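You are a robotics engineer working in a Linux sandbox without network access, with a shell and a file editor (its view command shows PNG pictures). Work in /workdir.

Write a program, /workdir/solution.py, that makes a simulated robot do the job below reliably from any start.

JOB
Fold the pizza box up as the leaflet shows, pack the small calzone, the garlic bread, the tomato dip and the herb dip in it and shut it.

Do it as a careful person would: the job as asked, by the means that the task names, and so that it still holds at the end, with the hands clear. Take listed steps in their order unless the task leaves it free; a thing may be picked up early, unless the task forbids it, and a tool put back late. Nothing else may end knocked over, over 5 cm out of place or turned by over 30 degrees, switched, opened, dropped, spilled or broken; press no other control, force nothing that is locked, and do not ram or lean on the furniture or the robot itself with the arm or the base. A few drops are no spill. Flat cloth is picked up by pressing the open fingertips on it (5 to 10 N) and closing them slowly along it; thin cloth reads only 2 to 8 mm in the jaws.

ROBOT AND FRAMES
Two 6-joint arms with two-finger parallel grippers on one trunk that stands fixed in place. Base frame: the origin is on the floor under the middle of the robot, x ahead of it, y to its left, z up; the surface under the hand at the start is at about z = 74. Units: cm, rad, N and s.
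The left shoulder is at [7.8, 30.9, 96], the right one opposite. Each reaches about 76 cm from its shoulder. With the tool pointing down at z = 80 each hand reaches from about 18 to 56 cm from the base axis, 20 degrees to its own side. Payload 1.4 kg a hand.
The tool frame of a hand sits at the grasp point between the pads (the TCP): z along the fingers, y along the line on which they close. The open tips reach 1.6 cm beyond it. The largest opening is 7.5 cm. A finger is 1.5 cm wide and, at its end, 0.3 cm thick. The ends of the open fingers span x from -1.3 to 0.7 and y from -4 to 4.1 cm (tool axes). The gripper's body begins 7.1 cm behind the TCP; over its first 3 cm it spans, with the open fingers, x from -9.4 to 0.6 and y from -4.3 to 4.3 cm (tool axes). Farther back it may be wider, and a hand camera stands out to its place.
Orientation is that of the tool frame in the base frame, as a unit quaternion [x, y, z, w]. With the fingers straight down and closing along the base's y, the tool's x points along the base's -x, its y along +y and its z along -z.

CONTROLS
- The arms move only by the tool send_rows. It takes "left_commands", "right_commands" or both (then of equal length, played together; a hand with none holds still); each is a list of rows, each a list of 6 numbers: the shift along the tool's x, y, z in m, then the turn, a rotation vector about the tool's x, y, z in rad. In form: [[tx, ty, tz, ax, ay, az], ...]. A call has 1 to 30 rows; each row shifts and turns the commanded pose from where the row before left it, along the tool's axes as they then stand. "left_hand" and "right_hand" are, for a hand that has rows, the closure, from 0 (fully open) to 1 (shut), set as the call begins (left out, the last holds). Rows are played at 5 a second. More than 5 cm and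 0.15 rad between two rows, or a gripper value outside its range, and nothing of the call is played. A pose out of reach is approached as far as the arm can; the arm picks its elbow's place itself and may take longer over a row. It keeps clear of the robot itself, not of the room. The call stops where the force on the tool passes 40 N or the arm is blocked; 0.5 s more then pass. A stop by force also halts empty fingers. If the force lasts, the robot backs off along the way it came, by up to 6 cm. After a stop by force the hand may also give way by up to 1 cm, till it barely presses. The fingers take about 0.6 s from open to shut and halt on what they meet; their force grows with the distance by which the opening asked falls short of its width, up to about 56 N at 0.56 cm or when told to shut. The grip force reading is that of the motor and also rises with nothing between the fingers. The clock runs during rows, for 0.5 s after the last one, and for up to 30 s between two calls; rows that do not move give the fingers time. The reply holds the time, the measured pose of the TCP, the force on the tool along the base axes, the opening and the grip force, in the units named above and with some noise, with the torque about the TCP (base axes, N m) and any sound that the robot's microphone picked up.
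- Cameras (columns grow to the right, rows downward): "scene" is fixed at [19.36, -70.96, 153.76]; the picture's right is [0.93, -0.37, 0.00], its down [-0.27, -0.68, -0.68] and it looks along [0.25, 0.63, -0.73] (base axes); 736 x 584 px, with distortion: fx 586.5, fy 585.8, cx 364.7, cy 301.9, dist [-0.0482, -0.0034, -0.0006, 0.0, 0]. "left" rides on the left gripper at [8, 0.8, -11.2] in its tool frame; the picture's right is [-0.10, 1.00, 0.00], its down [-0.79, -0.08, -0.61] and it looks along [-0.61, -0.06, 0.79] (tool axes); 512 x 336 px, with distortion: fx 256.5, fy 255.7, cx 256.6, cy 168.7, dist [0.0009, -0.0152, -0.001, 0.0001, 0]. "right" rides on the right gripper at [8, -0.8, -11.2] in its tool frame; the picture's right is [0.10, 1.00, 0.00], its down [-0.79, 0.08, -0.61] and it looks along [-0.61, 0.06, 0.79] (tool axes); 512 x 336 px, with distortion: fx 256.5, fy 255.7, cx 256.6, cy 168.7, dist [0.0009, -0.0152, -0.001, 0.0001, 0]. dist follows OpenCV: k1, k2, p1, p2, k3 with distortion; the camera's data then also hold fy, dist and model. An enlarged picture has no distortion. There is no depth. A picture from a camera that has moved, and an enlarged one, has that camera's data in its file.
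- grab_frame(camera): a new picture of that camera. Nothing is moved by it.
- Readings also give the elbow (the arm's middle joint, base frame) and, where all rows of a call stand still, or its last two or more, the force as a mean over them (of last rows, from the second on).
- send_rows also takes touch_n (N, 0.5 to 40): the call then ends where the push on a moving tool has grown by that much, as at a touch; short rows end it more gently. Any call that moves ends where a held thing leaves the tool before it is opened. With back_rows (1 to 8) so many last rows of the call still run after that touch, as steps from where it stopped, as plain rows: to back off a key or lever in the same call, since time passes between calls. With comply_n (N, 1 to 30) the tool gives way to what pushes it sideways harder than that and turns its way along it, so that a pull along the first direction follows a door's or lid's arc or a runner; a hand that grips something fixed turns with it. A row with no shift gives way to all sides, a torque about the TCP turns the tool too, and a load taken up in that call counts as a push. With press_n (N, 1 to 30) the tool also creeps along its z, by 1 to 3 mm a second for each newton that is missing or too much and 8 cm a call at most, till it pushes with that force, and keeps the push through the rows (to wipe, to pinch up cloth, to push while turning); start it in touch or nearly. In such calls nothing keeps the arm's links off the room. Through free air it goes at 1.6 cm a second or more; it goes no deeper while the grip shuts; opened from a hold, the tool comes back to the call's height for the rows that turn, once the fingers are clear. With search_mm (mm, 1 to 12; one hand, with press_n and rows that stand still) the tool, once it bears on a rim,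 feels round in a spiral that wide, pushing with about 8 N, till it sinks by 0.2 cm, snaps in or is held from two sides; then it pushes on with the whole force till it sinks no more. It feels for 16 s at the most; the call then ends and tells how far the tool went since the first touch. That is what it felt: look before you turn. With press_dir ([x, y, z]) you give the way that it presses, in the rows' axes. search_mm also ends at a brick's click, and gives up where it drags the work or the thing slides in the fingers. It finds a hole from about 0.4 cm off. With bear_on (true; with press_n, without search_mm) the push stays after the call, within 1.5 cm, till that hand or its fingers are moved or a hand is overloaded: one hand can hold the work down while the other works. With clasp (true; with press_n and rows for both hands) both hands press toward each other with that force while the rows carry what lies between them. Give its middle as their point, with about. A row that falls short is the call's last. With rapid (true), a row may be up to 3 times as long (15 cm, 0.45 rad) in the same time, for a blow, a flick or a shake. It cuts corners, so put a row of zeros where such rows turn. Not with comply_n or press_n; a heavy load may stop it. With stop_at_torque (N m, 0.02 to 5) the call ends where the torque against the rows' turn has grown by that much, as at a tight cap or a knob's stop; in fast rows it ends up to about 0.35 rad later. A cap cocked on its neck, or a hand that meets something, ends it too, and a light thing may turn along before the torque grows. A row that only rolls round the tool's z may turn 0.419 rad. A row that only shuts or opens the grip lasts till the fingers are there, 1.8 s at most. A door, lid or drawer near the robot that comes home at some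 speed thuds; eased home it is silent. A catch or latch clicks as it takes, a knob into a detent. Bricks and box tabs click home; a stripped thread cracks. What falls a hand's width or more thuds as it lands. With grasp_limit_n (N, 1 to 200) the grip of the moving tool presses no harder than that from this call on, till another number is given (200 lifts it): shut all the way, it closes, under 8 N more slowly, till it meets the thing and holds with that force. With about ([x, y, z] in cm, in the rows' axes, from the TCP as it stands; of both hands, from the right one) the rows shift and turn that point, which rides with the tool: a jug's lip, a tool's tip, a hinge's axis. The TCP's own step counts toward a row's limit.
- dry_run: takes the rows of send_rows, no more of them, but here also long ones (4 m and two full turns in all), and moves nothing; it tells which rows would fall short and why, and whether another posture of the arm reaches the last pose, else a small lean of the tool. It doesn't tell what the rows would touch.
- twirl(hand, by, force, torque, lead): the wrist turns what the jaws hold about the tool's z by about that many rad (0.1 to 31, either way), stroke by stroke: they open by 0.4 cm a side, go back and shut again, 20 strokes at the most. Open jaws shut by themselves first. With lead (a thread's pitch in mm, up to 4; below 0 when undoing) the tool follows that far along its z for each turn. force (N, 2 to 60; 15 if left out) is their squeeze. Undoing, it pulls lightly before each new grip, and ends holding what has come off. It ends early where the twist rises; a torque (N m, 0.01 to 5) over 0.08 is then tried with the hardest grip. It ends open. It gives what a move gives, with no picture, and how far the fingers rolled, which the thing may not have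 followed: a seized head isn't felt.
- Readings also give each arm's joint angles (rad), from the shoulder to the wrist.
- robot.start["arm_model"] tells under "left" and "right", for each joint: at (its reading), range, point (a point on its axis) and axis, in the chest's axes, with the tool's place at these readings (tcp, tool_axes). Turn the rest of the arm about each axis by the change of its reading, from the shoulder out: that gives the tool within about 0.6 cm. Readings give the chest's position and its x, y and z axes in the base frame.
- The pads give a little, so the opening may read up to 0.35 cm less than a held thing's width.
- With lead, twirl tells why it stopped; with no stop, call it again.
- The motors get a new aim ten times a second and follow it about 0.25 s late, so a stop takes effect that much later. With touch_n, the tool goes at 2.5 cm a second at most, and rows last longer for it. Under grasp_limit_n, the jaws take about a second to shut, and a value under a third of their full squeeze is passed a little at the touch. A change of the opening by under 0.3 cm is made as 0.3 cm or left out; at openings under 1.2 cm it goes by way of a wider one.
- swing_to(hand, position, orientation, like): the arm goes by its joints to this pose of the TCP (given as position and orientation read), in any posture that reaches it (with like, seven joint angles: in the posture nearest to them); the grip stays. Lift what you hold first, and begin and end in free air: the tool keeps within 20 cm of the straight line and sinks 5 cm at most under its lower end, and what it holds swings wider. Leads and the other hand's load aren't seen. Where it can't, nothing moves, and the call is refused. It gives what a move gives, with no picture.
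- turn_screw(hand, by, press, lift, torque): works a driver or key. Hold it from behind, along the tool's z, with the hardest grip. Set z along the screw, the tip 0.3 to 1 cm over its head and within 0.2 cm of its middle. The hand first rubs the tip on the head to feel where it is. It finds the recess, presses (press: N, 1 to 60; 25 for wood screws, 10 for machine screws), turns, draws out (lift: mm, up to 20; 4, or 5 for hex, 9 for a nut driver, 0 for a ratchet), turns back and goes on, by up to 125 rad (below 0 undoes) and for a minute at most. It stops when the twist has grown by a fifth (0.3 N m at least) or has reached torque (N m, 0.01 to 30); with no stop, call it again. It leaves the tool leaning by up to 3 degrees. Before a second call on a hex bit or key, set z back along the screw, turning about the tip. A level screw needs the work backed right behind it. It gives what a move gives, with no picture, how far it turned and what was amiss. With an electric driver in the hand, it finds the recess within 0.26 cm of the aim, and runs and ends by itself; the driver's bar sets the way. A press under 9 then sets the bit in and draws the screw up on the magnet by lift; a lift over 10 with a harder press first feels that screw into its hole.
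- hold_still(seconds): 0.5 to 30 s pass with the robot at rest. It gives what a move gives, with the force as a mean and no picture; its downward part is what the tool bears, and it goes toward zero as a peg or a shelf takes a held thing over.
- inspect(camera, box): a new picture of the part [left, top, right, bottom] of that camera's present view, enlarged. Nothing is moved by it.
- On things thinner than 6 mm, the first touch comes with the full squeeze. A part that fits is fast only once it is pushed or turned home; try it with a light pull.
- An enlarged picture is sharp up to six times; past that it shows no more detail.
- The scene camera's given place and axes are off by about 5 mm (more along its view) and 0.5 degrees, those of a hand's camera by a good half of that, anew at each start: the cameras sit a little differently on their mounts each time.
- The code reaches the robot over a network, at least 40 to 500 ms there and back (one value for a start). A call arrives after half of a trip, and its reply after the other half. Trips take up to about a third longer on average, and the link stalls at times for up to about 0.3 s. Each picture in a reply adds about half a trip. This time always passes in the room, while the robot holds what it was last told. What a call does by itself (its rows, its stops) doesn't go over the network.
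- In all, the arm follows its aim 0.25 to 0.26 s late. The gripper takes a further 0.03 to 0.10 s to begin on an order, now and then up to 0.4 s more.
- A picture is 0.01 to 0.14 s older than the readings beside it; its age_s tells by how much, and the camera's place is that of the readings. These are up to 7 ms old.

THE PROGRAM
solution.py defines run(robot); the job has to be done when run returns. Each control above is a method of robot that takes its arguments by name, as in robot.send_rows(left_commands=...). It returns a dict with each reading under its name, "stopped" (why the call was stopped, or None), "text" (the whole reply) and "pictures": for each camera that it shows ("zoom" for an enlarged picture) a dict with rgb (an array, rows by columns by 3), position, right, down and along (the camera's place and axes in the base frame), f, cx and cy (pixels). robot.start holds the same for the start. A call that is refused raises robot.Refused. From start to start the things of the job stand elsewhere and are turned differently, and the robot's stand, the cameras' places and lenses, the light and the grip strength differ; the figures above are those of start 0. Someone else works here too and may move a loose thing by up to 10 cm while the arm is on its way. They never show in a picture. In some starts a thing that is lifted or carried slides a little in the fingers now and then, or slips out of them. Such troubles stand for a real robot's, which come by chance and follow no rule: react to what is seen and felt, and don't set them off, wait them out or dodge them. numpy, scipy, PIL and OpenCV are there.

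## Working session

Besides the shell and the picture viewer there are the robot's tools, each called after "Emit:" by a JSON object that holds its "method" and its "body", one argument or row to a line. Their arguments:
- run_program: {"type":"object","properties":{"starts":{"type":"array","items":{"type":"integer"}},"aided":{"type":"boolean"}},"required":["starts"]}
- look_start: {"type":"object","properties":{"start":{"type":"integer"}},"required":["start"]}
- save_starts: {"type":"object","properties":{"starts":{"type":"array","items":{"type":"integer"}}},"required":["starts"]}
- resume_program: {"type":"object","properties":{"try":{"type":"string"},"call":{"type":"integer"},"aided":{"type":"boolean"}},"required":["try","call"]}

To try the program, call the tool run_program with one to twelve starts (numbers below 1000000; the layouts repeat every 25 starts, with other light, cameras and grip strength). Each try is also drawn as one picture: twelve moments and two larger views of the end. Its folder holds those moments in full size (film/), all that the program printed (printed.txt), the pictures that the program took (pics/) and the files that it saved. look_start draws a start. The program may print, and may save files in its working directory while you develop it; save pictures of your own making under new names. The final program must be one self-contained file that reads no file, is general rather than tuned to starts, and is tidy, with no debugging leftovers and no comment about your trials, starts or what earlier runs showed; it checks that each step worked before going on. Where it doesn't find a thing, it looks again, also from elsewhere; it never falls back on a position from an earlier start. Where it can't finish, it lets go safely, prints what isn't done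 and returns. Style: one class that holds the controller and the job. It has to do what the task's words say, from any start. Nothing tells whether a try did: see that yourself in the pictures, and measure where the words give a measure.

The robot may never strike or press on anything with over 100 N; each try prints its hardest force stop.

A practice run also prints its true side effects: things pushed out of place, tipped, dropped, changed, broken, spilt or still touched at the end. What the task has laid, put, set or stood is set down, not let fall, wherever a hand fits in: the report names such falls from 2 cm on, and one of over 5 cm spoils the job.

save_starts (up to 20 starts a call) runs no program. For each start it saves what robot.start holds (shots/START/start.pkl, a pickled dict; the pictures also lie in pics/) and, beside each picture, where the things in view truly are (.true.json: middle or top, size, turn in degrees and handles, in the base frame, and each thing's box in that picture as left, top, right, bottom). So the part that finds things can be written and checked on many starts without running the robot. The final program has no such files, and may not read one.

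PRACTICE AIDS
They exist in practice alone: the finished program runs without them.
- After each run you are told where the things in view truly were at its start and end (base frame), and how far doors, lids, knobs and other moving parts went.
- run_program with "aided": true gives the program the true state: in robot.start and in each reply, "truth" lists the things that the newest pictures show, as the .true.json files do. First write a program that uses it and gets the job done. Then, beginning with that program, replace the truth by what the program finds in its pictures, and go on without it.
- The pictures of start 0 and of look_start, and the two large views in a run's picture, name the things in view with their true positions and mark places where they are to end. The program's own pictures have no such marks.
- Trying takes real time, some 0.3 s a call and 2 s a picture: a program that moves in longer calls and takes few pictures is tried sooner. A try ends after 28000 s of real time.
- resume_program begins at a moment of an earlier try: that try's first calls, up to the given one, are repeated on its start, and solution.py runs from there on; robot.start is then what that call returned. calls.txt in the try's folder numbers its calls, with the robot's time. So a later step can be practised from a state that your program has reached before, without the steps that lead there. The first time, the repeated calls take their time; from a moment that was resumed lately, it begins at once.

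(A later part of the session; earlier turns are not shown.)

```bash
cd /workdir && sed -n 330,640p src/f_steps.py
```

```text
                self.folds['top'] = 42
                self.look(hand, 'front', 'top')
            if self.folds['top'] >= 28:
                if .6 < self.stroke(TUCK) < 2.2:
                    self.push(hand, 8 * UP)
                    self.push(hand, -10 * UP)
                    self.note('down', hand)
                    self.folds.update({name: 90 for name in (*FRONT, 'left side', 'right side')})
                self.release(hand, 4)
                self.back_off(hand, 8)
                self.look(hand, *FRONT[:3])

    def seat_tabs(self):
        """Presses the inner wall down till its tabs click into their slots."""
        hand = self.front_hand
        if self.arms[self.rear_hand].force.any():
            self.lift_off(self.rear_hand)
        self.rest(self.rear_hand)
        for attempt in range(4):
            self.look(hand)
            if self.clicks < 2:
                way = self.handle_way(1.6, .8)
                self.travel(hand, way.poses[0], way.width)
                self.follow(hand, way.poses[1])
                self.settle(hand)
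                self.pinch(hand, 8, rows=8)
                for newtons in (12, 20, 26, 32):
                    self.push(hand, -newtons * UP)
                self.note('seat', hand)
                self.release(hand, 3)
                self.follow(hand, way.poses[0])
            way = self.best(hand, self.press_options([(0, -9.6)], 5.3, OPEN, (90, 270), 18), FRONT)
            self.travel(hand, way.poses[0], OPEN)
            self.follow(hand, shift(.7 * UP) @ way.poses[1])
            self.settle(hand)
            self.follow(hand, way.poses[1], pace=.5)
            for newtons in (10, 18, 26):
                self.push(hand, -newtons * UP)
            self.note('top', hand, pic=True)
            self.lift_off(hand)
            if self.clicks >= 2:
                self.folds.update(top=90, inner=90)
                return
        raise RuntimeError('the tabs do not click into their slots')

    # ------------------------------------------------------------ creasing the lid

    def set_back_ears(self):
        """The back wall gets past the ears only if these stay square."""
        for name in ('left back ear', 'right back ear'):
            for attempt in self.until({name: 87}):
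                self.hold_front()
                way = self.bring((39, -3, 20), lambda: self.sweep_way(name, 158))
                self.push(self.holder, -8 * UP)
                self.sweep(name, way, 10 + 5 * attempt)
                self.folds[name] = 90
                self.look(way.hand, name)

    def raise_lid(self):
        hand = self.rear_hand
        for _ in range(3):
            if self.hinge('flap')[2, 3] > 7:
                return
            self.hold_front()
            way = self.bring((43, -17, 19), self.lift_way, aloft=True)
            self.take_aloft(way)
            moves = way.moves
            down = [nudge(way.poses[1], difference(*way.poses[1:3]) * share) for share in np.linspace(0, 1, len(moves))]
            self.together({self.holder: moves[::-1] @ self.held_at, hand: down})
            self.push(self.holder, -10 * UP)
            self.follow(hand, way.poses[3:5], [self.box[:3, :3] @ polar(0, a, 2) for a in (115, 85)])
            self.call('hold_still', seconds=5)
            self.note('up', hand, pic=True)
            self.follow(hand, way.poses[[3, 5]], 0)
            self.release(hand)
            self.follow(hand, way.poses[6])
            self.folds.update(back=20, lid=20)
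            self.look(hand, 'back', 'lid')
        raise RuntimeError('the lid does not stay up')

    def fold_wings(self):
        hand = self.rear_hand
        for name, liked in ((self.far + ' wing', (43, -17, 19)), (self.near + ' wing', (44, -20, 17))):
            for attempt in self.until({name: 86}):
                self.raise_lid()
                self.hold_front()
                way = self.bring(liked, lambda: self.wing_way(name), aloft=True)
                self.take_aloft(way)
                self.push(self.holder, -8 * UP)
                self.follow(hand, way.poses[2:5])
                self.settle(hand, .3)
                self.call('hold_still', seconds=12 + 6 * attempt)
                self.note('over', hand, pic=True)
                self.follow(hand, way.poses[5])
                self.release(hand, 4)
                self.follow(hand, way.poses[6])
                self.back_off(hand, 2)
                self.follow(self.holder, self.held_at, pace=1)
                self.folds[name] = 88
                self.look(hand, 'back', 'lid', name)

    def fold_flap(self):
        hand = self.rear_hand
        for _ in self.until({'flap': 45}):
            self.raise_lid()
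            self.hold_front()
            way = self.bring((40, -12, 13), self.flap_way, aloft=True)
            self.push(self.holder, -8 * UP)
            self.travel(hand, way.poses[0], OPEN)
            self.follow(hand, way.poses[1])
            self.settle(hand, .3)
            self.take(hand)
            self.follow(hand, way.poses[2:4])
            self.settle(hand, .3)
            self.call('hold_still', seconds=8)
            self.note('over', hand, pic=True)
            self.follow(hand, way.poses[4:7])
            self.release(hand)
            self.follow(hand, way.poses[7])
            self.folds.update(back=10, lid=20, flap=58)
            self.look(hand, *LID[:3])
        self.hold_front()
        self.bring((40, -12, 13), self.swing_way, self.cradle_way, aloft=True)
        self.let_go(6, 3)
        self.rest(hand)
        self.look(self.front_hand, 'back', 'lid')

    # ------------------------------------------------------------ packing

    def pick(self, name, hand, target):
        """Takes an item lightly, so that it can be set down at the target; returns the way there."""
        item = ITEMS[name]
        for _ in range(4):
            self.locate(name, hand)
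            way = self.moving_way(name, hand, target)
            self.travel(hand, way.poses[0], OPEN)
            self.settle(hand, .25)
            again = self.spot(name, self.view(hand))
            if again is None or np.linalg.norm((again - self.places[name])[:2, 3]) > 1.3:
                continue
            self.follow(hand, way.poses[1], pace=1)
            self.settle(hand, .2)
            width = self.pinch(hand, item.squeeze, rows=12)
            self.note('picked %.1f N' % self.reading[hand + '_finger_force'], hand)
            if item.size[1] - 2 < width < item.size[1] + 1.2:
                return way
            self.release(hand)
            self.follow(hand, way.poses[0])
        raise RuntimeError('the %s cannot be taken' % name)

    def move_item(self, name, hand, target):
        """Picks an item up and sets it down at a pose; False if it slips out on the way."""
        self.rest(OTHER[hand])
        way = self.pick(name, hand, target)
        width = self.reading[hand + '_grip_width']
        above, down = way.setting.poses
        for poses in (way.carrying.poses[:1], way.carrying.poses[1:], shift(0, 0, 1.2) @ down):
            self.follow(hand, poses, pace=2.5)
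            self.settle(hand, .3)
            if self.reading[hand + '_grip_width'] < width - 2:
                self.grip(hand, OPEN)
                self.lift_off(hand)
                return False
        self.follow(hand, shift(0, 0, -.1) @ down, pace=.4)
        self.settle(hand, .2)
        self.note('set', hand)
        self.release(hand, way.setting.width)
        self.follow(hand, above)
        self.set_place(name, target)
        return True

    def make_room(self):
        """Sets dips that stand where the box will be worked on aside."""
        for name in sorted((name for name in ITEMS if 'dip' in name), key=lambda name: -abs(self.places[name][1, 3])):
            for _ in range(3):
                x, y, _ = here = self.places[name][:3, 3]
                if x > 62 or abs(y) > 45:
                    break
                hand = self.side_of(name)
                spots = GRID[cv2.erode(np.uint8(self.bare_table), np.ones((19, 19))) > 0]
                spots = spots[(spots[:, 1] * np.sign(y) > 50) & (spots[:, 0] > self.table_edge + 5)
                              & (np.linalg.norm((spots - self.arms[hand].point[0])[:, :2], axis=1) < 52)]
                for solid in self.solids([name])[1:]:
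                    spots = spots[block_distance(solid, spots) > 7]
                if not len(spots):
                    break
                self.move_item(name, hand, shift(spots[np.linalg.norm(spots - here, axis=1).argmin()]))
                self.locate(name, hand)
        for hand in HANDS:
            self.rest(hand)

    def pack(self, name):
        hand = self.side_of(name)
        for _ in range(4):
            facing = self.box @ turn(UP, 180 * (self.front_hand == 'left'))
            target = facing @ shift(*ITEMS[name].place, CARD) @ turn(UP, 90)
            set_down = self.move_item(name, hand, target)
            self.locate(name, hand)
            if set_down and np.linalg.norm((self.places[name] - target)[:2, 3]) < 1.5:
                return
        raise RuntimeError('the %s does not get to its place' % name)

    # ------------------------------------------------------------ shutting

    def swing_lid_over(self):
        """The rear hand swings the lid over while the front hand keeps the box from sliding."""
        front, rear = self.front_hand, self.rear_hand
        self.hold_front(2.6)
        self.push(front, -10 * UP)
        self.look(rear, *LID[:3])
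        way, backward = self.swing_way(), self.box[:3, 1]
        forces = [0 * UP] * 2 + [-newtons * (backward + UP * (back > 86)) for back, *_, newtons in SWING]
        self.travel(rear, way.poses[0], 0)
        self.follow(rear, way.poses[1:7], forces[1:7], pace=1.2)
        self.call('hold_still', seconds=5)
        self.note('swung', front, pic=True)
        hinge = self.box @ self.hinge('front')
        grasp = np.linalg.inv(hinge) @ self.held_at
        self.release(front, 1.5)
        self.holder = None
        self.follow(front, [hinge @ finger_pose(vec(grasp[0, 3], -.2, 2.6), tilt, -np.degrees(np.arcsin(grasp[0, 2])),
                                                180 * (grasp[1, 1] < 0), 4) for tilt in (5, 25, 48)], 2 * backward, 4)
        for k in range(7, 11):
            self.follow(rear, way.poses[k], forces[k], SWING[k - 2][4], pace=1.2)
        self.note('over', front, pic=True)
        self.back_off(front, 5)
        self.folds.update(back=90, lid=64)
        return way.poses[-1]

    def shut(self):
        front, rear = self.front_hand, self.rear_hand
        self.rest(rear)
        self.look(front)
        home = self.swing_lid_over()
        self.look(front, 'lid', 'flap')
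        way, backward = self.cradle_way(), self.box[:3, 1]
        self.travel(front, way.poses[0], way.widths[0])
        self.follow(front, way.poses[1], pace=.8)
        self.settle(front, .3)
        for pose, width, pace in zip(way.poses[2:], way.widths[1:], (1.5, 1.5, .8, .5)):
            self.follow(front, pose, 3 * backward - 2 * UP, width, pace)
            self.note('cradle', front, pic=True)
        self.follow(rear, home, -10 * UP - 3 * backward, pace=.8)
        self.release(front, 6)
        self.back_off(front, 5)
        self.folds.update(lid=88, flap=90)
        self.press(self.best(front, self.press_options([(0, -7)], 5.2, 0, most=21), [*PANELS, *ITEMS]), 18)
        self.push(rear, 0)
        self.back_off(rear, 6)
        self.call('hold_still', seconds=5)
        self.lift_off(front)
        self.rest(rear)
        self.look(front, 'lid', 'flap')
        self.rest(front)
        if self.folds['back'] + self.folds['lid'] < 175 or self.folds['flap'] < 75:
            raise RuntimeError('the lid does not stay shut')

    # ------------------------------------------------------------ the whole job

    def stand_clear(self):
        """Puts down and lets go of what the hands hold, and takes them out of the way."""
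        for hand in sorted(HANDS, key=lambda hand: hand == self.holder):
            moves = [functools.partial(self.release, hand, min(OPEN, self.reading[hand + '_grip_width'] + 2.5)),
                     functools.partial(self.back_off, hand, 6), functools.partial(self.rest, hand)]
            if hand == self.holder:
                moves.insert(0, functools.partial(self.follow, hand, self.held_at, 0))
            for move in moves:
                with contextlib.suppress(RuntimeError, self.robot.Refused):
                    move()
        self.holder = None

    def steps(self):
        """What is to be done, how, and which creases that may leave at any angle."""
        sides, back_ears = ('left side', 'right side'), ('left back ear', 'right back ear')
        return [('find the box', self.calibrate, None),
                ('find the food', self.find_things, None),
                ('make room', self.make_room, None),
                ('crease the sides', self.start_sides, ('front', *sides)),
                ('raise the sides and fold the front ears in', self.raise_sides, ('front', *sides, *FRONT[3:])),
                ('fold the back ears in', self.fold_back_ears, back_ears),
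                ('roll the front wall', self.roll_front, FRONT[:3]),
                ('seat the tabs', self.seat_tabs, FRONT[:3]),
                ('square the back ears', self.set_back_ears, back_ears),
                ('raise the lid and fold its wings in', self.fold_wings, LID),
                ('fold the flap in', self.fold_flap, LID[:3]),
                *[('pack the ' + name, functools.partial(self.pack, name), ()) for name in ITEMS],
                ('shut the box', self.shut, LID[:3])]

    def attempt(self, what, step, creases):
        """Tries a step up to three times, each time from what the cameras then show."""
        for again in range(3):
            try:
                if again and creases is not None:
                    self.look(HANDS[again % 2], *creases)
                step()
                return True
            except (RuntimeError, self.robot.Refused) as trouble:
                print('Could not %s: %s.' % (what, trouble))
                self.stand_clear()
        return False

    def run(self):
        steps = self.steps()
        while steps and self.attempt(*steps[0]):
            steps.pop(0)
        print('Not done: %s.' % ', '.join(step[0] for step in steps) if steps else 'The box is packed and shut.')
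```

```bash
cd /workdir && cat src/e_ways.py; cat dev/dev.py dev/build.py dev/sub.py dev/l.sh
```

```text
    # ------------------------------------------------------------ ways of holding and folding

    def hinge(self, name):
        """The frame of a panel's crease, in the frame of the box."""
        return panel_poses(np.eye(4), self.folds)[PANELS[name].parent] @ PANELS[name].hinge

    def tipped(self, name, angle):
        """The move, in the frame of the box, that lifts a panel over the base's opposite edge."""
        hinge = PANELS[name].hinge
        move = turn(hinge[:3, 0], -angle, 10 * hinge[:3, 1])
        lowest = self.corners(box=move)[:, 2].min() - self.corners(box=np.eye(4))[:, 2].min()
        return shift(0, 0, max(0, -lowest)) @ move

    def best_aloft(self, name, options):
        """The rear hand's best option, where the front hand tips the box to lift a panel for it."""
        way = self.best(self.rear_hand, options, PANELS)
        tips = [self.tipped(name, angle) for angle in np.linspace(0, way.lift, 11)]
        way.moves = self.box @ tips @ np.linalg.inv(self.box)
        holding = option(way.moves[::10] @ self.goal(self.front_hand))
        way.cost += self.best(self.front_hand, [holding], PANELS, alone=True, frame=np.eye(4)).cost
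        return way

    @staticmethod
    def press_options(points, height=CARD, width=OPEN, yaws=range(0, 360, 30), most=36):
        """Both fingertips set down on the card."""
        return [option([shift(x, y, height + z + .55 * abs(sin(lean))) @ turn(UP, yaw) @ finger_pose(0, lean=lean)
                        for z in (3, 0)], width, (lean / most) ** 2)
                for (x, y), yaw, lean in itertools.product(points, yaws, np.linspace(-most, most, 7))]

    def raise_options(self):
        """One finger takes the front end of the blank up by its edge, and the hand closes on it."""
        hinge, length, gap = self.hinge('front'), 10.22, 5.0
        options = []
        for along, lean, last, roll in itertools.product((-1.5, 1.5), range(-40, 41, 10), (0, 10), (0, 180)):
            low = .55 * abs(sin(lean)) * UP
            outside = vec(along, -length - .6, 0) + low
            way = [outside + 5 * UP, outside] + [polar(along, a, length) + low for a in (0, 14, 27, 40, 62)]
            poses = [finger_pose(p, 15, lean, roll, gap) for p in way]
            poses += [finger_pose(polar(along, 75, 7), 12, lean, roll, gap),
                      finger_pose(polar(along, 90 - last, 3), last, lean, roll, gap - 2),
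                      finger_pose(polar(along, 90 - last, 3), last, lean, roll)]
            options.append(option(hinge @ poses, gap, lean ** 2 / 300 + (10 - last) / 10, angle=90 - last))
        return options

    def handle_way(self, height, thickness, angle=90, outward=0):
        """The front hand takes the front wall by its faces, with the fingertips leaning outward."""
        hinge, liked = self.hinge('front') @ shift(0, thickness / 2, 0), -outward * np.sign(self.box[0, 0])
        options = [option([hinge @ finger_pose(polar(0, angle, z), 90 - angle, lean, roll) for z in (7.5, height)],
                          3.0, (lean - liked) ** 2 / 200)
                   for lean, roll in itertools.product(range(-20, 21, 10), (0, 180))]
        return self.best(self.front_hand, options, FRONT)

    def side_way(self, name):
        """With the blank tipped, a flat side is taken by its faces and turned up."""
        hinge, length, angle = self.hinge(name), PANELS[name].length, self.folds[name]
        lift = 20 if self.near in name else 40
        edge = apply(np.linalg.inv(hinge) @ self.tipped(name, lift) @ hinge, polar(0, angle, length))
        options = []
        for along, tilt, lean, roll in itertools.product((-5, 0, 5), range(10, 41, 10), range(-45, 46, 15), (0, 180)):
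            askew = 90 - tilt - angle - lift
            if -10 < askew < 49:
                around = finger_pose(edge + along * EX, tilt, lean, roll, 2.6 * sin(askew) / cos(askew))
                around = shift(0, 3 * sin(tilt), -3 * cos(tilt)) @ around
                held = finger_pose(polar(along, 90 - tilt, length - 2.6), tilt, lean, roll)
                away = shift(0, 0, -4.5 / cos(lean))
                way = [around @ away, around, held, turn(EX, 10 - tilt) @ held, held @ away]
                options.append(option(hinge @ way, 4.0, (askew / 35) ** 2 + (lean / 40) ** 2, lift=lift))
        return self.best_aloft(name, options)

    def flatten_way(self):
        """Shut fingers lay the front down again."""
        hinge = self.hinge('front')
        way = ((80, 12), (68, 8.3), (45, 8.3), (22, 8.3), (1, 8.3))
        options = [option([hinge @ finger_pose(polar(along, a, r), tilt * (1 - a / 80), lean, roll) for a, r in way],
                          cost=(tilt ** 2 + lean ** 2) / 2000)
                   for along, tilt, lean, roll in itertools.product(
                       (-6, 0, 6), (0, 18), (-20, 0, 20), (0, 180, -30, 30, 150, 210))]
        return self.best(self.front_hand, options, FRONT[:3], alone=True)

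    def overbend_way(self, name):
        """A side that stands half up is taken by its faces and turned to its crease's end."""
        hinge = self.hinge(name)
        edge = polar(0, self.folds[name], PANELS[name].length)
        options = []
        for along, lean, roll in itertools.product(vec(0, 3, 6) * hinge[1, 0], range(-40, 41, 10), (0, 180)):
            around = finger_pose(vec(along, .7 * edge[1], 1.2), 0, lean, roll)
            held = finger_pose(vec(along, 0, 2), 0, lean, roll)
            turned = [turn(EX, 90 - a) @ held for a in (90, 118, 146, 118, 90)]
            way = [shift(0, 0, 5) @ around, around, *turned, shift(0, 0, 5) @ held]
            options.append(option(hinge @ way, 1.0, (lean / 40) ** 2 + along ** 2 / 200))
        return self.best(self.rear_hand, options, [n for n in PANELS if rides_on(n, name)], alone=True)

    def ear_way(self, name):
        """One finger keeps the front wall down, the other sweeps the ear beside it into the box."""
        x, y, _ = self.hinge(name)[:3, 3]
        frame, away = shift(x, y, 0) @ turn(UP, 90 * np.sign(x)), -np.sign(x)
        options = []
        for tilt, lean, roll in itertools.product((0, -8, -16), range(-40, 41, 10), (0, 180)):
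            overhang = max(0, 47 * (away * cos(roll) < 0) - away * lean)
            if overhang < 20:
                lead, low = .55 + 4 * sin(overhang), CARD + .55 * abs(sin(lean))
                way = [((3.3, -2.3, z), OPEN) for z in (6, 0)] + [((3.3, 1.7, 0), 3.5)]
                way += [((3.3 * cos(a), 3.3 * sin(a), .8), OPEN) for a in (40, 65, 90, 115, 136, 90)]
                way += [((1.2, 3.3, 6), OPEN)]
                poses = [finger_pose(vec(away * (x + lead), y, z + low - width * sin(tilt)), tilt, lean, roll, width)
                         for (x, y, z), width in way]
                options.append(option(frame @ poses, OPEN, (tilt ** 2 + overhang ** 2 / 2) / 200 + lean ** 2 / 2000))
        return self.best(self.front_hand, options, (name, *FRONT[:3]))

    def sweep_options(self, name, angle, heights):
        """Shut fingers lie against the outside of an ear that is folded by an angle."""
        face = self.hinge(name) @ turn(EX, -angle)
        normal, (x, z, radius) = face[:3, 2], FINGER_BALLS.T
        options = []
        for pose in UPRIGHT_FINGERS:
            middles = apply(pose, np.c_[x, .8 * radius * np.sign(pose[:3, 1] @ normal), z])
            ahead = np.where(middles[:, 2] < 5.2, middles @ normal + radius, 0)
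            k = ahead.argmax()
            if ahead[k] < 1.7:
                place = apply(face, (0, -3.7, -CARD / 2)) - radius[k] * normal - middles[k]
                options.append(option([shift(*place[:2], z) @ pose for z in heights],
                                      cost=ahead[k] ** 2 / 3 + 2 + 2 * pose[2, 2]))
        return options

    def sweep_way(self, name, end, alone=False):
        """Shut fingers sweep a back ear into the box."""
        front, stages = self.arms[self.front_hand], []
        other, solids = balls(front, front.parked if alone else front.goal, front.width), self.solids([name])
        for angle in np.linspace(self.folds[name] - 25, end, 6):
            options = self.sweep_options(name, angle, (0, 5) if len(stages) < 2 else (0,))
            stages.append(self.rate(self.rear_hand, options, solids, self.box)[:40])
            for way in stages[-1]:
                way.cost += tightness_cost(crowding(way.body, other))
        cost, poses = self.best_chain(stages)
        if cost > 9:
            raise RuntimeError('no hand can get at the ' + name)
        return option(poses, cost=cost, hand=self.rear_hand)

    def roll_options(self, table):
        """One finger rolls the inner wall over the ears while the other backs the front wall."""
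        hinge = self.hinge('front')
        return [option([hinge @ finger_pose(vec(along, y, z), tilt, lean, roll, -width)
                        for y, z, tilt, width, _, _ in table], 5.5, lean ** 2 / 300)
                for along, lean, roll in itertools.product((-1.5, 0, 1.5), range(-30, 31, 10), (0, 180))]

    def lift_way(self):
        """With the box tipped, the flat lid is taken by its flap and raised."""
        options = []
        for lift, askew, bent in itertools.product((18, 26), (15, 30), (0, -20)):
            way = ((lift, -5, 0, askew), (0, 30, 6, 10), (0, 52, 15, bent / 2), (0, 75, 25, bent), (0, 40, 6, 0))
            frames = [self.tipped('flap', t) @ flap_crease(b, l) @ turn(EX, 90 - f) for t, b, l, f in way]
            for along, lean, roll in itertools.product((-4, 0, 4), range(-30, 31, 15), (0, 180)):
                poses = frames @ finger_pose(vec(along, 0, .8), 0, lean, roll)
                around, away = poses[0] @ shift(0, -2 * sin(askew) * cos(roll), 0), shift(0, 0, -5.5 / cos(lean))
                options.append(option([around @ away, around, *poses[1:], poses[-1] @ away], 4.0,
                                      (askew / 35) ** 2 + (lean / 40) ** 2 - bent / 100, lift=lift))
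        return self.best_aloft('flap', options)

    def wing_way(self, name):
        """A wing is taken from the flap's end and twisted in by the wrist."""
        options = []
        for lift, lean in itertools.product((0, 6, 12, 18, 24), (90, 75, 60)):
            hinge = self.tipped('flap', lift) @ self.hinge(name)
            side = np.sign(hinge[0, 3])
            held, away = finger_pose(vec(3 * side, 0, 2.3), 0, side * lean, 90 + 90 * side), shift(0, 0, -5.5)
            turned = [turn(EX, 90 - a) @ held for a in (*np.linspace(self.folds[name], 152, 4), 90)]
            options.append(option(hinge @ [turned[0] @ away, *turned, turned[-1] @ away], 1.0,
                                  abs(75 - lean) / 100 + lift / 15, lift=lift))
        return self.best_aloft('flap', options)

    def flap_way(self):
        """The flap is taken by its faces and bent in, and the lid is left standing off the table."""
        back, lid, flap = (self.folds[name] for name in LID[:3])
        options = []
        for askew, low in itertools.product((0, 20), (0, 10, 20)):
            way = ((back, lid, flap + askew), ((back + low) / 2, 0, 60), (low, 0, 112), (low + 10, 0, 65),
                   (40, 4, 60), (25, 2, 60))
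            frames = [flap_crease(b, l) @ turn(EX, 90 - f) for b, l, f in way]
            for along, lean, roll in itertools.product((-3, 0, 3), range(-30, 31, 15), (0, 180)):
                poses = frames @ finger_pose(vec(along, 0, 1.7), 0, lean, roll)
                around, away = poses[0] @ shift(0, -2.5 * sin(askew) * cos(roll), 0), shift(0, 0, -4.5 / cos(lean))
                options.append(option([around @ away, around, *poses[1:], poses[-1] @ away], 4.0,
                                      (askew / 35) ** 2 + (lean / 40) ** 2 + (20 - low) / 100))
        return self.best(self.rear_hand, options, PANELS)

    def swing_way(self):
        """Shut fingers go under the lid and swing it over; then they open astride its crease."""
        edge = self.hinge('flap')[:3, 3]
        under = max(edge[2] - 4.5, 2.5) - edge[2]
        way = [(edge + (0, y, under), 60, 0) for y in (3, -3.5)]
        way += [(apply(flap_crease(back, lid), (0, y, -.3)), tilt, width) for back, lid, y, tilt, width, _ in SWING]
        options = [option([finger_pose(p, -tilt, lean, roll, width) for p, tilt, width in way], cost=lean ** 2 / 1000)
                   for lean, roll in itertools.product(range(-30, 31, 10), (0, 180))]
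        return self.best(self.rear_hand, options, LID, alone=True)

    def cradle_way(self):
        """One finger lies on the lid, the other bends the flap in, and both lead it down."""
        options, flap = [], self.folds['flap']
        for lean, roll in itertools.product(range(-20, 21, 10), (0, 180)):
            poses, widths = [], []
            for lid, bent in ((66, flap), (66, (flap + 110) / 2), (66, 112), (73, 112), (80, 112)):
                outer, upper = apply(flap_crease(88, lid), [polar(0, bent - 3, 2.6), (0, 3.6, -CARD / 2)])
                _, y, z = upper - outer
                widths.append(np.hypot(y, z))
                poses.append(finger_pose(outer, np.degrees(np.arctan2(z, y)), lean, roll, widths[-1]))
            options.append(option([poses[0] @ shift(0, 0, -6), *poses], 5.0, lean ** 2 / 200, widths=widths))
        return self.best(self.front_hand, options, [*PANELS, *ITEMS], alone=True)

    # ------------------------------------------------------------ ways of moving the food

    @staticmethod
    def grasp_options(item):
        """The hand comes down around an item, across its width; a far one is taken with the very tips."""
        round_ = len(item.yaws) == 1
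        grips = (itertools.product([0], range(0, 180, 15), [0]) if round_
                 else itertools.product((-3, -1.5, 0, 1.5, 3), (-10, 0, 10), (-10, 0, 10)))
        options = []
        for (along, yaw, tilt), lean, roll in itertools.product(grips, range(-52, 53, 4), (0, 180)):
            depth = np.interp(abs(lean), (40, 48), (1.3, .5))
            pose = turn(UP, yaw) @ finger_pose(0, tilt, lean, roll) @ shift(depth * .6 - .3, 0, depth)
            height = (2.4 if round_ else 2) + 2 * abs(sin(tilt))
            cost = along ** 2 / 2 + (tilt / 8) ** 2 + (lean / 25) ** 2 + (0 if round_ else yaw ** 2 / 100)
            options.append(option([shift(along, 0, height + z) @ pose for z in (4.5, 0)], OPEN, cost))
        return options

    def setting_way(self, name, hand, grasp, target):
        """The hand sets an item down that it has taken at the pose grasp; it may land a little askew."""
        item, options = ITEMS[name], []
        for yaw, lean, tilt in itertools.product(
                range(0, 360, 15 if len(item.yaws) == 1 else 180), range(-24, 25, 6), (-6, 0, 6)):
            askew = spin(np.radians((tilt, lean, 0)), (-.5, 0, .3))
            pose = target @ turn(UP, yaw) @ np.linalg.inv(self.places[name]) @ grasp @ askew
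            cost = (lean / 12) ** 2 + (tilt / 5) ** 2 + np.square(difference(grasp, pose)[3:]).sum() / 2
            options.append(option([shift(0, 0, 5) @ pose, pose], item.size[1] + 1.2, cost))
        return self.best(hand, options, [name], frame=np.eye(4))

    def carrying_way(self, name, hand, grasp, end):
        """The lowest way on which the hand takes an item from the pose grasp to above the pose end."""
        arm, size, shares = self.arms[hand], ITEMS[name].size, np.linspace(0, 1, 25)
        yaw, options = yaw_of(end @ np.linalg.inv(grasp)), []
        step = difference(grasp, turn(UP, -yaw, end[:3, 3]) @ end)
        for around in (yaw, yaw - 360 * np.sign(yaw)):
            straight = [nudge(nudge(grasp, step * share), np.radians(np.r_[0, 0, 0, around * share * UP]))
                        for share in shares]
            for bow, height, rising in itertools.product(
                    range(-21, 22, 7), (2, 5, 7.5, 10, 14, 18, 22), (0, .2, .4, .6)):
                heights = np.interp(shares, (rising - .2, rising, .61, 1), (2, height, height, min(height, 7.5)))
                poses = np.array(straight)
                poses[:, :3, 3] += np.c_[bow * np.sin(np.pi * shares), heights] @ [unit(np.cross(UP, step[:3])), UP]
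                options.append(option(poses, size[1], heights.mean() / 3 + abs(bow) / 20))
        a, b, _ = size / 2 - 1.5
        middles = list(itertools.product((-a, 0, a), (-b, b), [1.5]))
        arm.load = np.c_[apply(np.linalg.inv(grasp) @ self.places[name], middles), np.full(6, 1.5)]
        try:
            return self.best(hand, options, [name], frame=np.eye(4))
        finally:
            arm.load = arm.load[:0]

    def moving_way(self, name, hand, target):
        """The best grasp of an item from which there are ways to carry it and to set it down."""
        for way in self.rate(hand, self.grasp_options(ITEMS[name]), self.solids([name]), self.places[name])[:60]:
            with contextlib.suppress(RuntimeError):
                way.setting = self.setting_way(name, hand, way.poses[1], target)
                way.carrying = self.carrying_way(name, hand, way.poses[1], way.setting.poses[1])
                self.P('carry', name, '%.1f %.1f %.1f' % (way.cost, way.setting.cost, way.carrying.cost), way.carrying.poses[::6, 2, 3] - TABLE)
                return way
        raise RuntimeError('no hand can get at the ' + name)

import pickle, base64, time, traceback, zlib
np.set_printoptions(precision=2, suppress=True, linewidth=200)
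TRUE_NAME = {'front wall': 'front', 'wall top': 'top', 'inner wall': 'inner', 'back wall': 'back', 'lid flap': 'flap',
             'left lid wing': 'left wing', 'right lid wing': 'right wing', 'small calzone': 'calzone'}
def short(n): return ''.join(w[0] for w in n.split()) if ' ' in n else n[:2]
SENT, VIEWS = [], {}
class Dev(Job):
    def __init__(s, robot):
        s.f = open('log.txt', 'w'); s.pics = []; s.truth = {}; s.marks = {}; s.calls = 0; s.shown = {}; s.done = []; s.gauge = None; s.tt = -1
        if STATE and robot.start['time_s'] > 1:
            states = [pickle.loads(zlib.decompress(base64.b64decode(x))) for x in STATE]
            s.__dict__.update(min(states, key=lambda d: abs(d['reading']['time_s'] - robot.start['time_s']) / 100 + sum(abs(np.subtract(d['reading'][h + '_position'], robot.start[h + '_position'])).sum() for h in HANDS))); s.robot = robot; s.shown = {}
        else:
            Job.__init__(s, robot); s.keys = set(robot.start); s.absorb(robot.start)
        s.t0 = time.time()
    def P(s, *a): print(*[' '.join(str(o).split()).replace('[ ', '[') for o in a], file=s.f, flush=True)
    def absorb(s, r):
        for t in r.get('truth', []):
            n = t['name'].replace('pizza box ', ''); s.truth[TRUE_NAME.get(n, n)] = dict(t, t=s.calls)
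        if 'truth' in r: s.tt = s.calls
    def call(s, control, **a):
        r = Job.call(s, control, **a); s.calls += 1; s.absorb(r)
        if r.get('pictures'): s.pics.append((s.calls, r['pictures'], {k: v for k, v in s.reading.items() if k not in ('pictures', 'truth', 'text')}, dict(s.truth)))
        if control != 'dry_run':
            for k in r:
                if k not in s.keys and not any(w in k for w in ('allow a turn', 'mean force', 'taken', 'times', 'so far')): s.P('!!', s.calls, k, r[k])
            if r.get('stopped'): s.P('!!', s.calls, r['stopped'][:90])
        elif 'fall short' in r['text']: s.P('!! DRY', r['text'][:300])
        return r
    def mark(s, name):
        s.done.append(name)
        s.marks[name] = pickle.dumps({k: v for k, v in s.__dict__.items() if k not in ('f', 'pics', 'marks', 'robot')})
        s.P('== %s: call %d, %.0f s, real %.0f' % (name, s.calls, s.reading['time_s'], time.time() - s.t0))
    def note(s, tag, hand=None, pic=False):
        out = [tag]
        if pic and s.truth: s.call('grab_frame', camera=hand); out.append(s.calls)
        if hand:
            B = np.linalg.inv(s.box); p = apply(B @ s.pose(hand), TIP * UP); g = apply(B @ s.goal(hand), TIP * UP)
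            out += [hand[0], p.round(1), 'e', (p - g).round(1), 'F', (B[:3, :3] @ s.reading[hand + '_wrist_force']).astype(int), 'w%.2f' % s.reading[hand + '_grip_width']]
        for n, t in s.truth.items():
            if 'now' in t and abs(s.shown.get(n, 0) - t['now']) > 3: out.append('%s=%.0f' % (short(n), t['now'])); s.shown[n] = t['now']
        s.P(' ', *out)
    def tracked(s, fit, names):
        out = ['look', s.calls, '%.2f' % fit.match, fit.state[:3].round(1)]
        VIEWS[s.calls]['look'] = (s.state(), names, fit.state)
        if s.gauge is not None:
            T = s.gauge @ s.true_box(); e = fit.state[:3] - (*T[:2, 3], yaw_of(T)); e[2] = (e[2] + 180) % 360 - 180
            if abs(e / (.35, .35, 1.2)).max() > 1: out += ['ERR', e.round(1)]
        for n, a in zip(CREASES, fit.state[3:]):
            t = s.truth.get(n); t = t['now'] if t and t['t'] > s.calls - 4 else None
            if n in names or (t is not None and abs(t - a) > 6): out.append('%s=%.0f%s' % (short(n), a, '' if t is None else '(%.0f)' % t))
            if t is not None: s.shown[n] = t
        if names or len(out) > 4 or fit.match < .6: s.P(*out)
    def send(s, aims, **k):
        Job.send(s, aims, **k)
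        for h in aims: a = s.arms[h]; SENT.append((s.calls, h, [f.name for f in traceback.extract_stack()[-4:-1]], np.array(aims[h]), a.goal, a.lead, a.trim, a.force, s.joints(h), s.reading[h + '_wrist_force'], s.reading[h + '_grip_width']))
    def travel(s, hand, *a, **k):
        Job.travel(s, hand, *a, **k); e = 1000 * (s.joints(hand) - s.arms[hand].goal)
        if abs(e).max() > 70: s.P('travel miss', hand, e.round())
    def failed(s):
        tb = traceback.format_exc().split('\n'); s.P('FAIL', s.calls, *[l.split(' in ')[-1] + ':' + l.split('line ')[1].split(',')[0] for l in tb if 'File' in l][1:], tb[-2])
        if s.truth: s.call('grab_frame', camera='scene'); s.note('end')
    def stand_clear(s):
        s.failed(); Job.stand_clear(s)
    def true_box(s):
        t = s.truth; c = np.array(t['pizza box']['centre']); now = t['pizza box']['t']
        L = {'left side': (-9.65, 0), 'right side': (9.65, 0), 'front': (0, -10.18), 'back': (0, 10.17)}
        z = sum(complex(*(np.array(t[n]['pivot']) - c)[:2]) * complex(*v).conjugate() for n, v in L.items() if n in t and t[n]['t'] == now)
        return on_table(c[0], c[1], np.degrees(np.angle(z + 100 * np.exp(1j * np.radians(t['pizza box']['yaw'])))))
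    def calibrate(s):
        Job.calibrate(s)
        if s.truth: s.gauge = s.box @ np.linalg.inv(s.true_box())
    def view(s, *a, **k):
        v = Job.view(s, *a, **k); VIEWS[s.calls] = {k: x for k, x in vars(v).items() if k not in ('tones', 'open')}
        VIEWS[s.calls].update(open=np.packbits(v.open), cast=s.casts[v.camera] + np.float32(0)); v.call = s.calls
        return v
def run(robot):
    s = Dev(robot)
    try:
        for what, step, creases in s.steps():
            name = step.args[0].split()[0] if hasattr(step, 'args') else step.__name__
            if name not in s.done:
                if not s.attempt(what, step, creases): break
                s.mark(name)
            if name == LAST: break
    except Exception:
        s.failed(); s.P('CRASH')
    finally:
        for n, o in (('views', VIEWS), ('sent', SENT), ('marks', s.marks), ('pics', s.pics)): pickle.dump(o, open(n + '.pkl', 'wb'))
# usage: build.py LASTSTEP [rundir-prefix mark]...
import sys,glob,pickle,base64,zlib
src=''.join(open(f).read() for f in sorted(glob.glob('/workdir/src/[a-y]_*.py')))
state=[]
for r,mark in zip(sys.argv[2::2],sys.argv[3::2]):
    d=sorted(glob.glob('/workdir/runs/%s*'%r))[0];m=pickle.loads(pickle.load(open(d+'/marks.pkl','rb'))[mark])
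    m['reading']={k:v for k,v in m['reading'].items() if k not in('pictures','truth')}
    state.append(base64.b64encode(zlib.compress(pickle.dumps(m))).decode());print(d.split('/')[-1],'call',m['calls'])
open('/workdir/solution.py','w').write(src+'\nLAST=%r\n'%sys.argv[1]+open('/workdir/dev/dev.py').read()+'\nSTATE=%r\n'%state)
def sub(p,*pairs):
    p='/workdir/'+p;s=open(p).read()
    for a,b in zip(pairs[::2],pairs[1::2]):
        assert s.count(a)==1,(a,s.count(a));s=s.replace(a,b)
    open(p,'w').write(s)
def put(p,start,end,text):
    p='/workdir/'+p;s=open(p).read();a=s.index(start);b=s.index(end,a+1) if end else len(s)
    open(p,'w').write(s[:a]+text+s[b:])
#!/bin/bash
# l.sh RUN [lines]: log tails without the routine lines
cd /workdir; for d in runs/$1*; do echo "## $d"; grep -v '^flaws\|^scene\|^spot\|^  edge\|^carry' $d/log.txt | tail -${2:-8} | cut -c1-${3:-200}; done
```

```bash
cd /workdir && cat src/d_looking.py
```

```text
    # ------------------------------------------------------------ looking

    def camera_pose(self, hand, q, given):
        arm = self.arms[hand]
        return true_pose(arm, q) @ arm.mount @ np.linalg.inv(read_pose(arm, q)) @ given

    def view(self, camera, around=None):
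        """A new picture, enlarged around some points if these are given."""
        if around is None:
            picture = self.call('grab_frame', camera=camera)['pictures'][camera]
        else:
            pixels, size = project(self.cameras[camera], around), vec(*self.cameras[camera].size[::-1])
            part = np.r_[(pixels.min(0) - 20).clip(0, size - 60), (pixels.max(0) + 20).clip(60, size)]
            picture = self.call('inspect', camera=camera, box=part.astype(int).tolist())['pictures']['zoom']
        view = camera_of(picture)
        view.camera, view.given = camera, view.pose
        if camera in HANDS:
            view.q = self.joints(camera)
            view.pose = self.camera_pose(camera, view.q, view.given)[0]
            view.doubt = np.repeat([.08, .004], 3) * (1 + np.linalg.norm(self.arms[camera].force) / 3)
        else:
            view.pose = self.scene_flaw @ view.given
            view.doubt = np.repeat([.15, .0005], 3)
        view.tones = tones_of(picture) - self.casts[camera]
        view.open = open_parts(view, [self.body(hand) for hand in HANDS])
        return view

    def state(self):
        return np.r_[self.box[:2, 3], yaw_of(self.box), list(self.folds.values())]

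    def corners(self, names=PANELS, box=None, **folds):
        poses = panel_poses(self.box if box is None else box, {**self.folds, **folds})
        return np.vstack([apply(poses[name], PANELS[name].corners) for name in names])

    def vantages(self, hand, targets, distances, count):
        """Rated poses from which the hand's camera faces one of the targets."""
        def draw():
            pose = turn(UP, self.random.uniform(0, 360)) @ finger_pose(0, *self.random.uniform((-45, -40), (45, 50)))
            sighted = apply(pose, EYE + self.random.uniform(*distances) * SIGHT)
            return option([shift(targets[self.random.integers(len(targets))] - sighted) @ pose], OPEN)

        solids = [(pose, half + 2) for pose, half in self.solids(['unseen things'])] + self.solids()
        other, ways = self.body(OTHER[hand]), []
        for _ in range(12):
            if len(ways) < count:
                ways += [way for way in self.rate(hand, [draw() for _ in range(150)], solids)
                         if way.cost < .3 and crowding(way.body, other) < 0]
        for way in ways:
            way.view = SimpleNamespace(**vars(self.cameras[hand]))
            way.view.pose = way.poses[0] @ self.arms[hand].camera
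            way.view.open = open_parts(way.view, [way.body, other])
        if not ways:
            raise RuntimeError('the %s hand finds no place to look from' % hand)
        return ways

    def overview(self, turns):
        """Pictures of the table from both hands, turned inward by some angles, and from the scene camera."""
        views = []
        for inward in turns:
            for hand in HANDS:
                rest = shift(0, 0, 8) @ self.rest_pose(hand)
                self.travel(hand, turn(UP, -inward * np.sign(rest[1, 3]), rest[:3, 3]) @ rest, OPEN)
            views += [self.view(camera) for camera in self.cameras]
        return views

    def survey(self):
        """Finds the flat blank and the leaflet, with the cameras as the robot reckons them."""
        self.things = {'leaflet': block(on_table(0, 0), (55, -80, 0), (99, 80, 30)),
                       'unseen things': block(on_table(0, 0), (0, -99, 0), (99, 99, 4))}
        views = []
        for turns in ((-35, 25), (-5, 50)):
            views += self.overview(turns)
            for camera in self.cameras:
                own = [view for view in views if view.camera == camera]
                tones = np.vstack([from_above(view, GRID[50:90, 40:-40]).reshape(-1, 3) for view in own])
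                tones = tones[tones[:, 0] > np.nanmedian(tones[:, 0]) - .3]
                cast = np.float32(np.percentile(tones, 20, axis=0) * (0, 1, 1) - GREY)
                self.casts[camera] += cast
                for view in own:
                    view.tones -= cast
                    view.doubt = np.repeat([1, .045] if camera in HANDS else [.6, .009], 3)
            blank = find_blank(views)
            for view, step in zip(views, blank.cameras):
                view.pose, view.doubt = nudge(view.pose, step), view.doubt / 4
            leaflet = find_leaflet(views)
            if blank.match > .55 and leaflet.match > .4:
                break
        else:
            raise RuntimeError('the flat box and its leaflet are not found')
        self.box = on_table(*blank.state[:3])
        self.things['leaflet'] = block(on_table(*leaflet.state) @ LEAFLET_LEAN, (-.3, -21.5, -10), (18, 21.5, 30))
        return views

    def telling_poses(self, hand, count):
        """Poses from which pictures of the blank tell most about the arm's flaws."""
        arm = self.arms[hand]
        ways = self.vantages(hand, apply(self.box, np.outer(range(-12, 33, 4), EY)), (22, 38), 70)
        q, cameras = np.vstack([way.q for way in ways]), []
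        for shares in np.eye(len(FLAWS) + 1, len(FLAWS)):
            set_flaws(arm, shares)
            cameras.append(true_pose(arm, q) @ arm.mount @ arm.camera)
        gains = []
        for way, slopes in zip(ways, np.stack([difference(cameras[-1], c) for c in cameras[:-1]], -1)):
            edges = in_sight(way.view, box_edges(self.state(), way.view.pose[:3, 3]))
            firmness = edges.camera_slopes.T * edges.weight * edges.bare @ edges.camera_slopes + np.eye(6) / 99
            gains.append(slopes.T @ np.linalg.solve(4 * np.linalg.inv(firmness) + PLAY, slopes))
        known, chosen = np.eye(len(FLAWS)), []
        for _ in range(count):
            k = np.argmax(np.linalg.slogdet(known + gains)[1] - [way.cost / 4 for way in ways])
            known = known + gains.pop(k)
            chosen.append(ways.pop(k))
        return chosen

    def fit_flaws(self, views):
        """Fits the flaws of both arms and the place of the blank to pictures from the hands."""
        shares = np.zeros(2 * len(FLAWS))
        for doubt in (1, .6, .6):
            state, measured = self.state(), {hand: [] for hand in HANDS}
            for view in views:
                view.pose = self.camera_pose(view.camera, view.q, view.given)[0]
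                view.doubt = doubt * np.repeat([1.3, .05], 3)
                fit = align([view], box_edges, state, np.full(len(state), .001), 60)
                if fit.match > .55:
                    weights = np.linalg.inv(np.linalg.cholesky(fit.variance[-6:, -6:] + PLAY))
                    seen = np.linalg.inv(self.box) @ nudge(view.pose, fit.cameras[0])
                    measured[view.camera].append((view.q, view.given, seen, weights))
            if min(map(len, measured.values())) < 8:
                return False

            def misses(guess):
                rows = []
                for hand, own in zip(HANDS, np.split(guess[3:], 2)):
                    set_flaws(self.arms[hand], own)
                    q, given, seen, weights = map(np.array, zip(*measured[hand]))
                    miss = difference(self.camera_pose(hand, q, given), on_table(*guess[:3]) @ seen)
                    rows.extend(np.einsum('nij,nj->ni', weights, miss))
                return np.concatenate(rows + [guess[3:]])

            best = least_squares(misses, np.r_[state[:3], shares], loss='soft_l1', f_scale=2, ftol=1e-3).x
            left_over = misses(best)[:-len(shares)].reshape(-1, 6)
            self.box, shares = on_table(*best[:3]), best[3:]
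            self.P('flaws', best[:3], np.linalg.norm(shares).round(1), np.linalg.norm(left_over, axis=1).round().astype(int))
        return np.mean(np.linalg.norm(left_over, axis=1) < 5) > .85

    def calibrate(self):
        """Learns from pictures of the flat blank where the hands and the cameras really are."""
        for _ in range(2):
            views = self.survey()
            for hand in HANDS:
                ways = self.telling_poses(hand, 10)
                while ways:
                    ways.sort(key=lambda way: -abs(way.q - self.arms[hand].goal).max())
                    with contextlib.suppress(RuntimeError):
                        self.travel(hand, ways.pop().poses[0])
                        views.append(self.view(hand))
                self.rest(hand)
            if self.fit_flaws([view for view in views if view.camera in HANDS]):
                break
        else:
            raise RuntimeError('the pictures of the flat box do not agree')
        scene = self.view('scene', self.corners())
        scene.doubt = np.repeat([.9, .012], 3)
        fit = align([scene], box_edges, self.state(), np.full(len(self.state()), .001), 60)
        self.scene_flaw = nudge(scene.pose, fit.cameras[0]) @ np.linalg.inv(scene.given)
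        self.P('scene', fit.match, fit.cameras[0] * (1, 1, 1, 57, 57, 57))
        self.rear_hand, self.front_hand = self.near, self.far = HANDS if self.box[1, 1] > 0 else HANDS[::-1]
        self.bare_table, self.table_edge = find_table([view for view in views if view.camera in HANDS])

    def look(self, hand, *names):
        """Takes a free hand over the box, and measures where that stands and how it is folded."""
        wanted = np.r_[[True] * 3, np.isin(CREASES, names)]
        spread = np.r_[np.r_[.3, .3, 1, np.full(len(CREASES), 9)][wanted], np.repeat([.08, .004], 3)]

        def merit(way):
            edges = in_sight(way.view, box_edges(self.state(), way.view.pose[:3, 3]))
            slopes = np.c_[edges.slopes[:, wanted], edges.camera_slopes] * spread
            firmness = slopes.T * edges.weight * (.1 + .3 * edges.bare) @ slopes + np.eye(len(spread))
            left = np.diag(np.linalg.inv(firmness))[:-6]
            return -np.log(left).sum() - way.cost / 2 - abs(way.q - self.arms[hand].goal).max()

        views = []
        for searches, enough in ((1, .56), (15, .5), (80, .45)):
            with contextlib.suppress(RuntimeError):
                ways = self.vantages(hand, [self.corners(names or ['base']).mean(0)], (22 + len(views), 34 + len(views)), 25)
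                self.travel(hand, max(ways, key=merit).poses[0], OPEN)
            views = views or [self.view(OTHER[hand]), self.view('scene', self.corners())]
            views.append(self.view(hand))
            fit = track_box(views, self.state(), names, searches)
            self.tracked(fit, names)
            if fit.match > enough:
                self.box = on_table(*fit.state[:3])
                for name, angle in zip(CREASES, fit.state[3:]):
                    if name in names or self.folds[name]:
                        self.folds[name] = angle
                return
        raise RuntimeError('the box does not look as it should')

    def set_place(self, name, pose):
        size = {**ITEMS, 'board': BOARD}[name].size
        self.places[name], self.things[name] = pose, block(pose, size * (-.5, -.5, 0), size * (.5, .5, 1))

    def side_of(self, name):
        return HANDS[int(self.places[name][1, 3] < 0)]

    def search(self, names, turns=(-35,)):
        """Finds roughly where items lie, anywhere on the table."""
        views = self.overview(turns)
        for name in names:
            _, *place = find_item(views, ITEMS[name], table_grid((self.table_edge, -70), (80, 70), .3))
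            self.set_place(name, on_table(*place))
        return views

    def locate(self, name, hand):
        """Finds an item exactly, from close above it."""
        for turns in ((-45, 0), (-20, 30), ()):
            around = self.places[name][:3, 3]
            way = min(self.vantages(hand, [around], (24, 34), 30),
                      key=lambda way: way.cost / 2 + 8 * unit(around - way.view.pose[:3, 3])[2])
            self.travel(hand, way.poses[0], OPEN)
            place = self.spot(name, self.view(hand))
            if place is not None:
                return self.set_place(name, place)
            if turns:
                self.search([name], turns)
        raise RuntimeError('the %s is not found' % name)

    def spot(self, name, view):
        """Where a picture shows an item near its last place: in the box, on the board or on the table."""
        around = self.places[name][:2, 3]
        grid = table_grid(around - 16, around + 16, .16)
        _, *place = find_item([view], ITEMS[name], grid + .5 * UP)
        ring = apply(on_table(*place), oval(*ITEMS[name].size[:2] + 3))
        floor = float(merged(brownness(from_above(view, ring[None]))[0]) > .6)
        if abs(apply(np.linalg.inv(self.box), ring.mean(0))).max() < 10:
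            floor = CARD
        score, *place = find_item([view], ITEMS[name], grid + floor * UP)
        self.P('spot', name, '%.2f' % score, vec(*place), floor)
        return shift(0, 0, floor) @ on_table(*place) if score > .4 else None

    def find_things(self):
        views = self.search(ITEMS)
        for name in ITEMS:
            self.locate(name, self.side_of(name))
        between = (self.places['calzone'] + self.places['garlic bread'])[:2, 3] / 2
        views.append(self.view(self.side_of('garlic bread')))
        _, *place = find_item(views, BOARD, table_grid(between - 18, between + 18, .4))
        self.set_place('board', on_table(*place))
        self.things.pop('unseen things', None)
```

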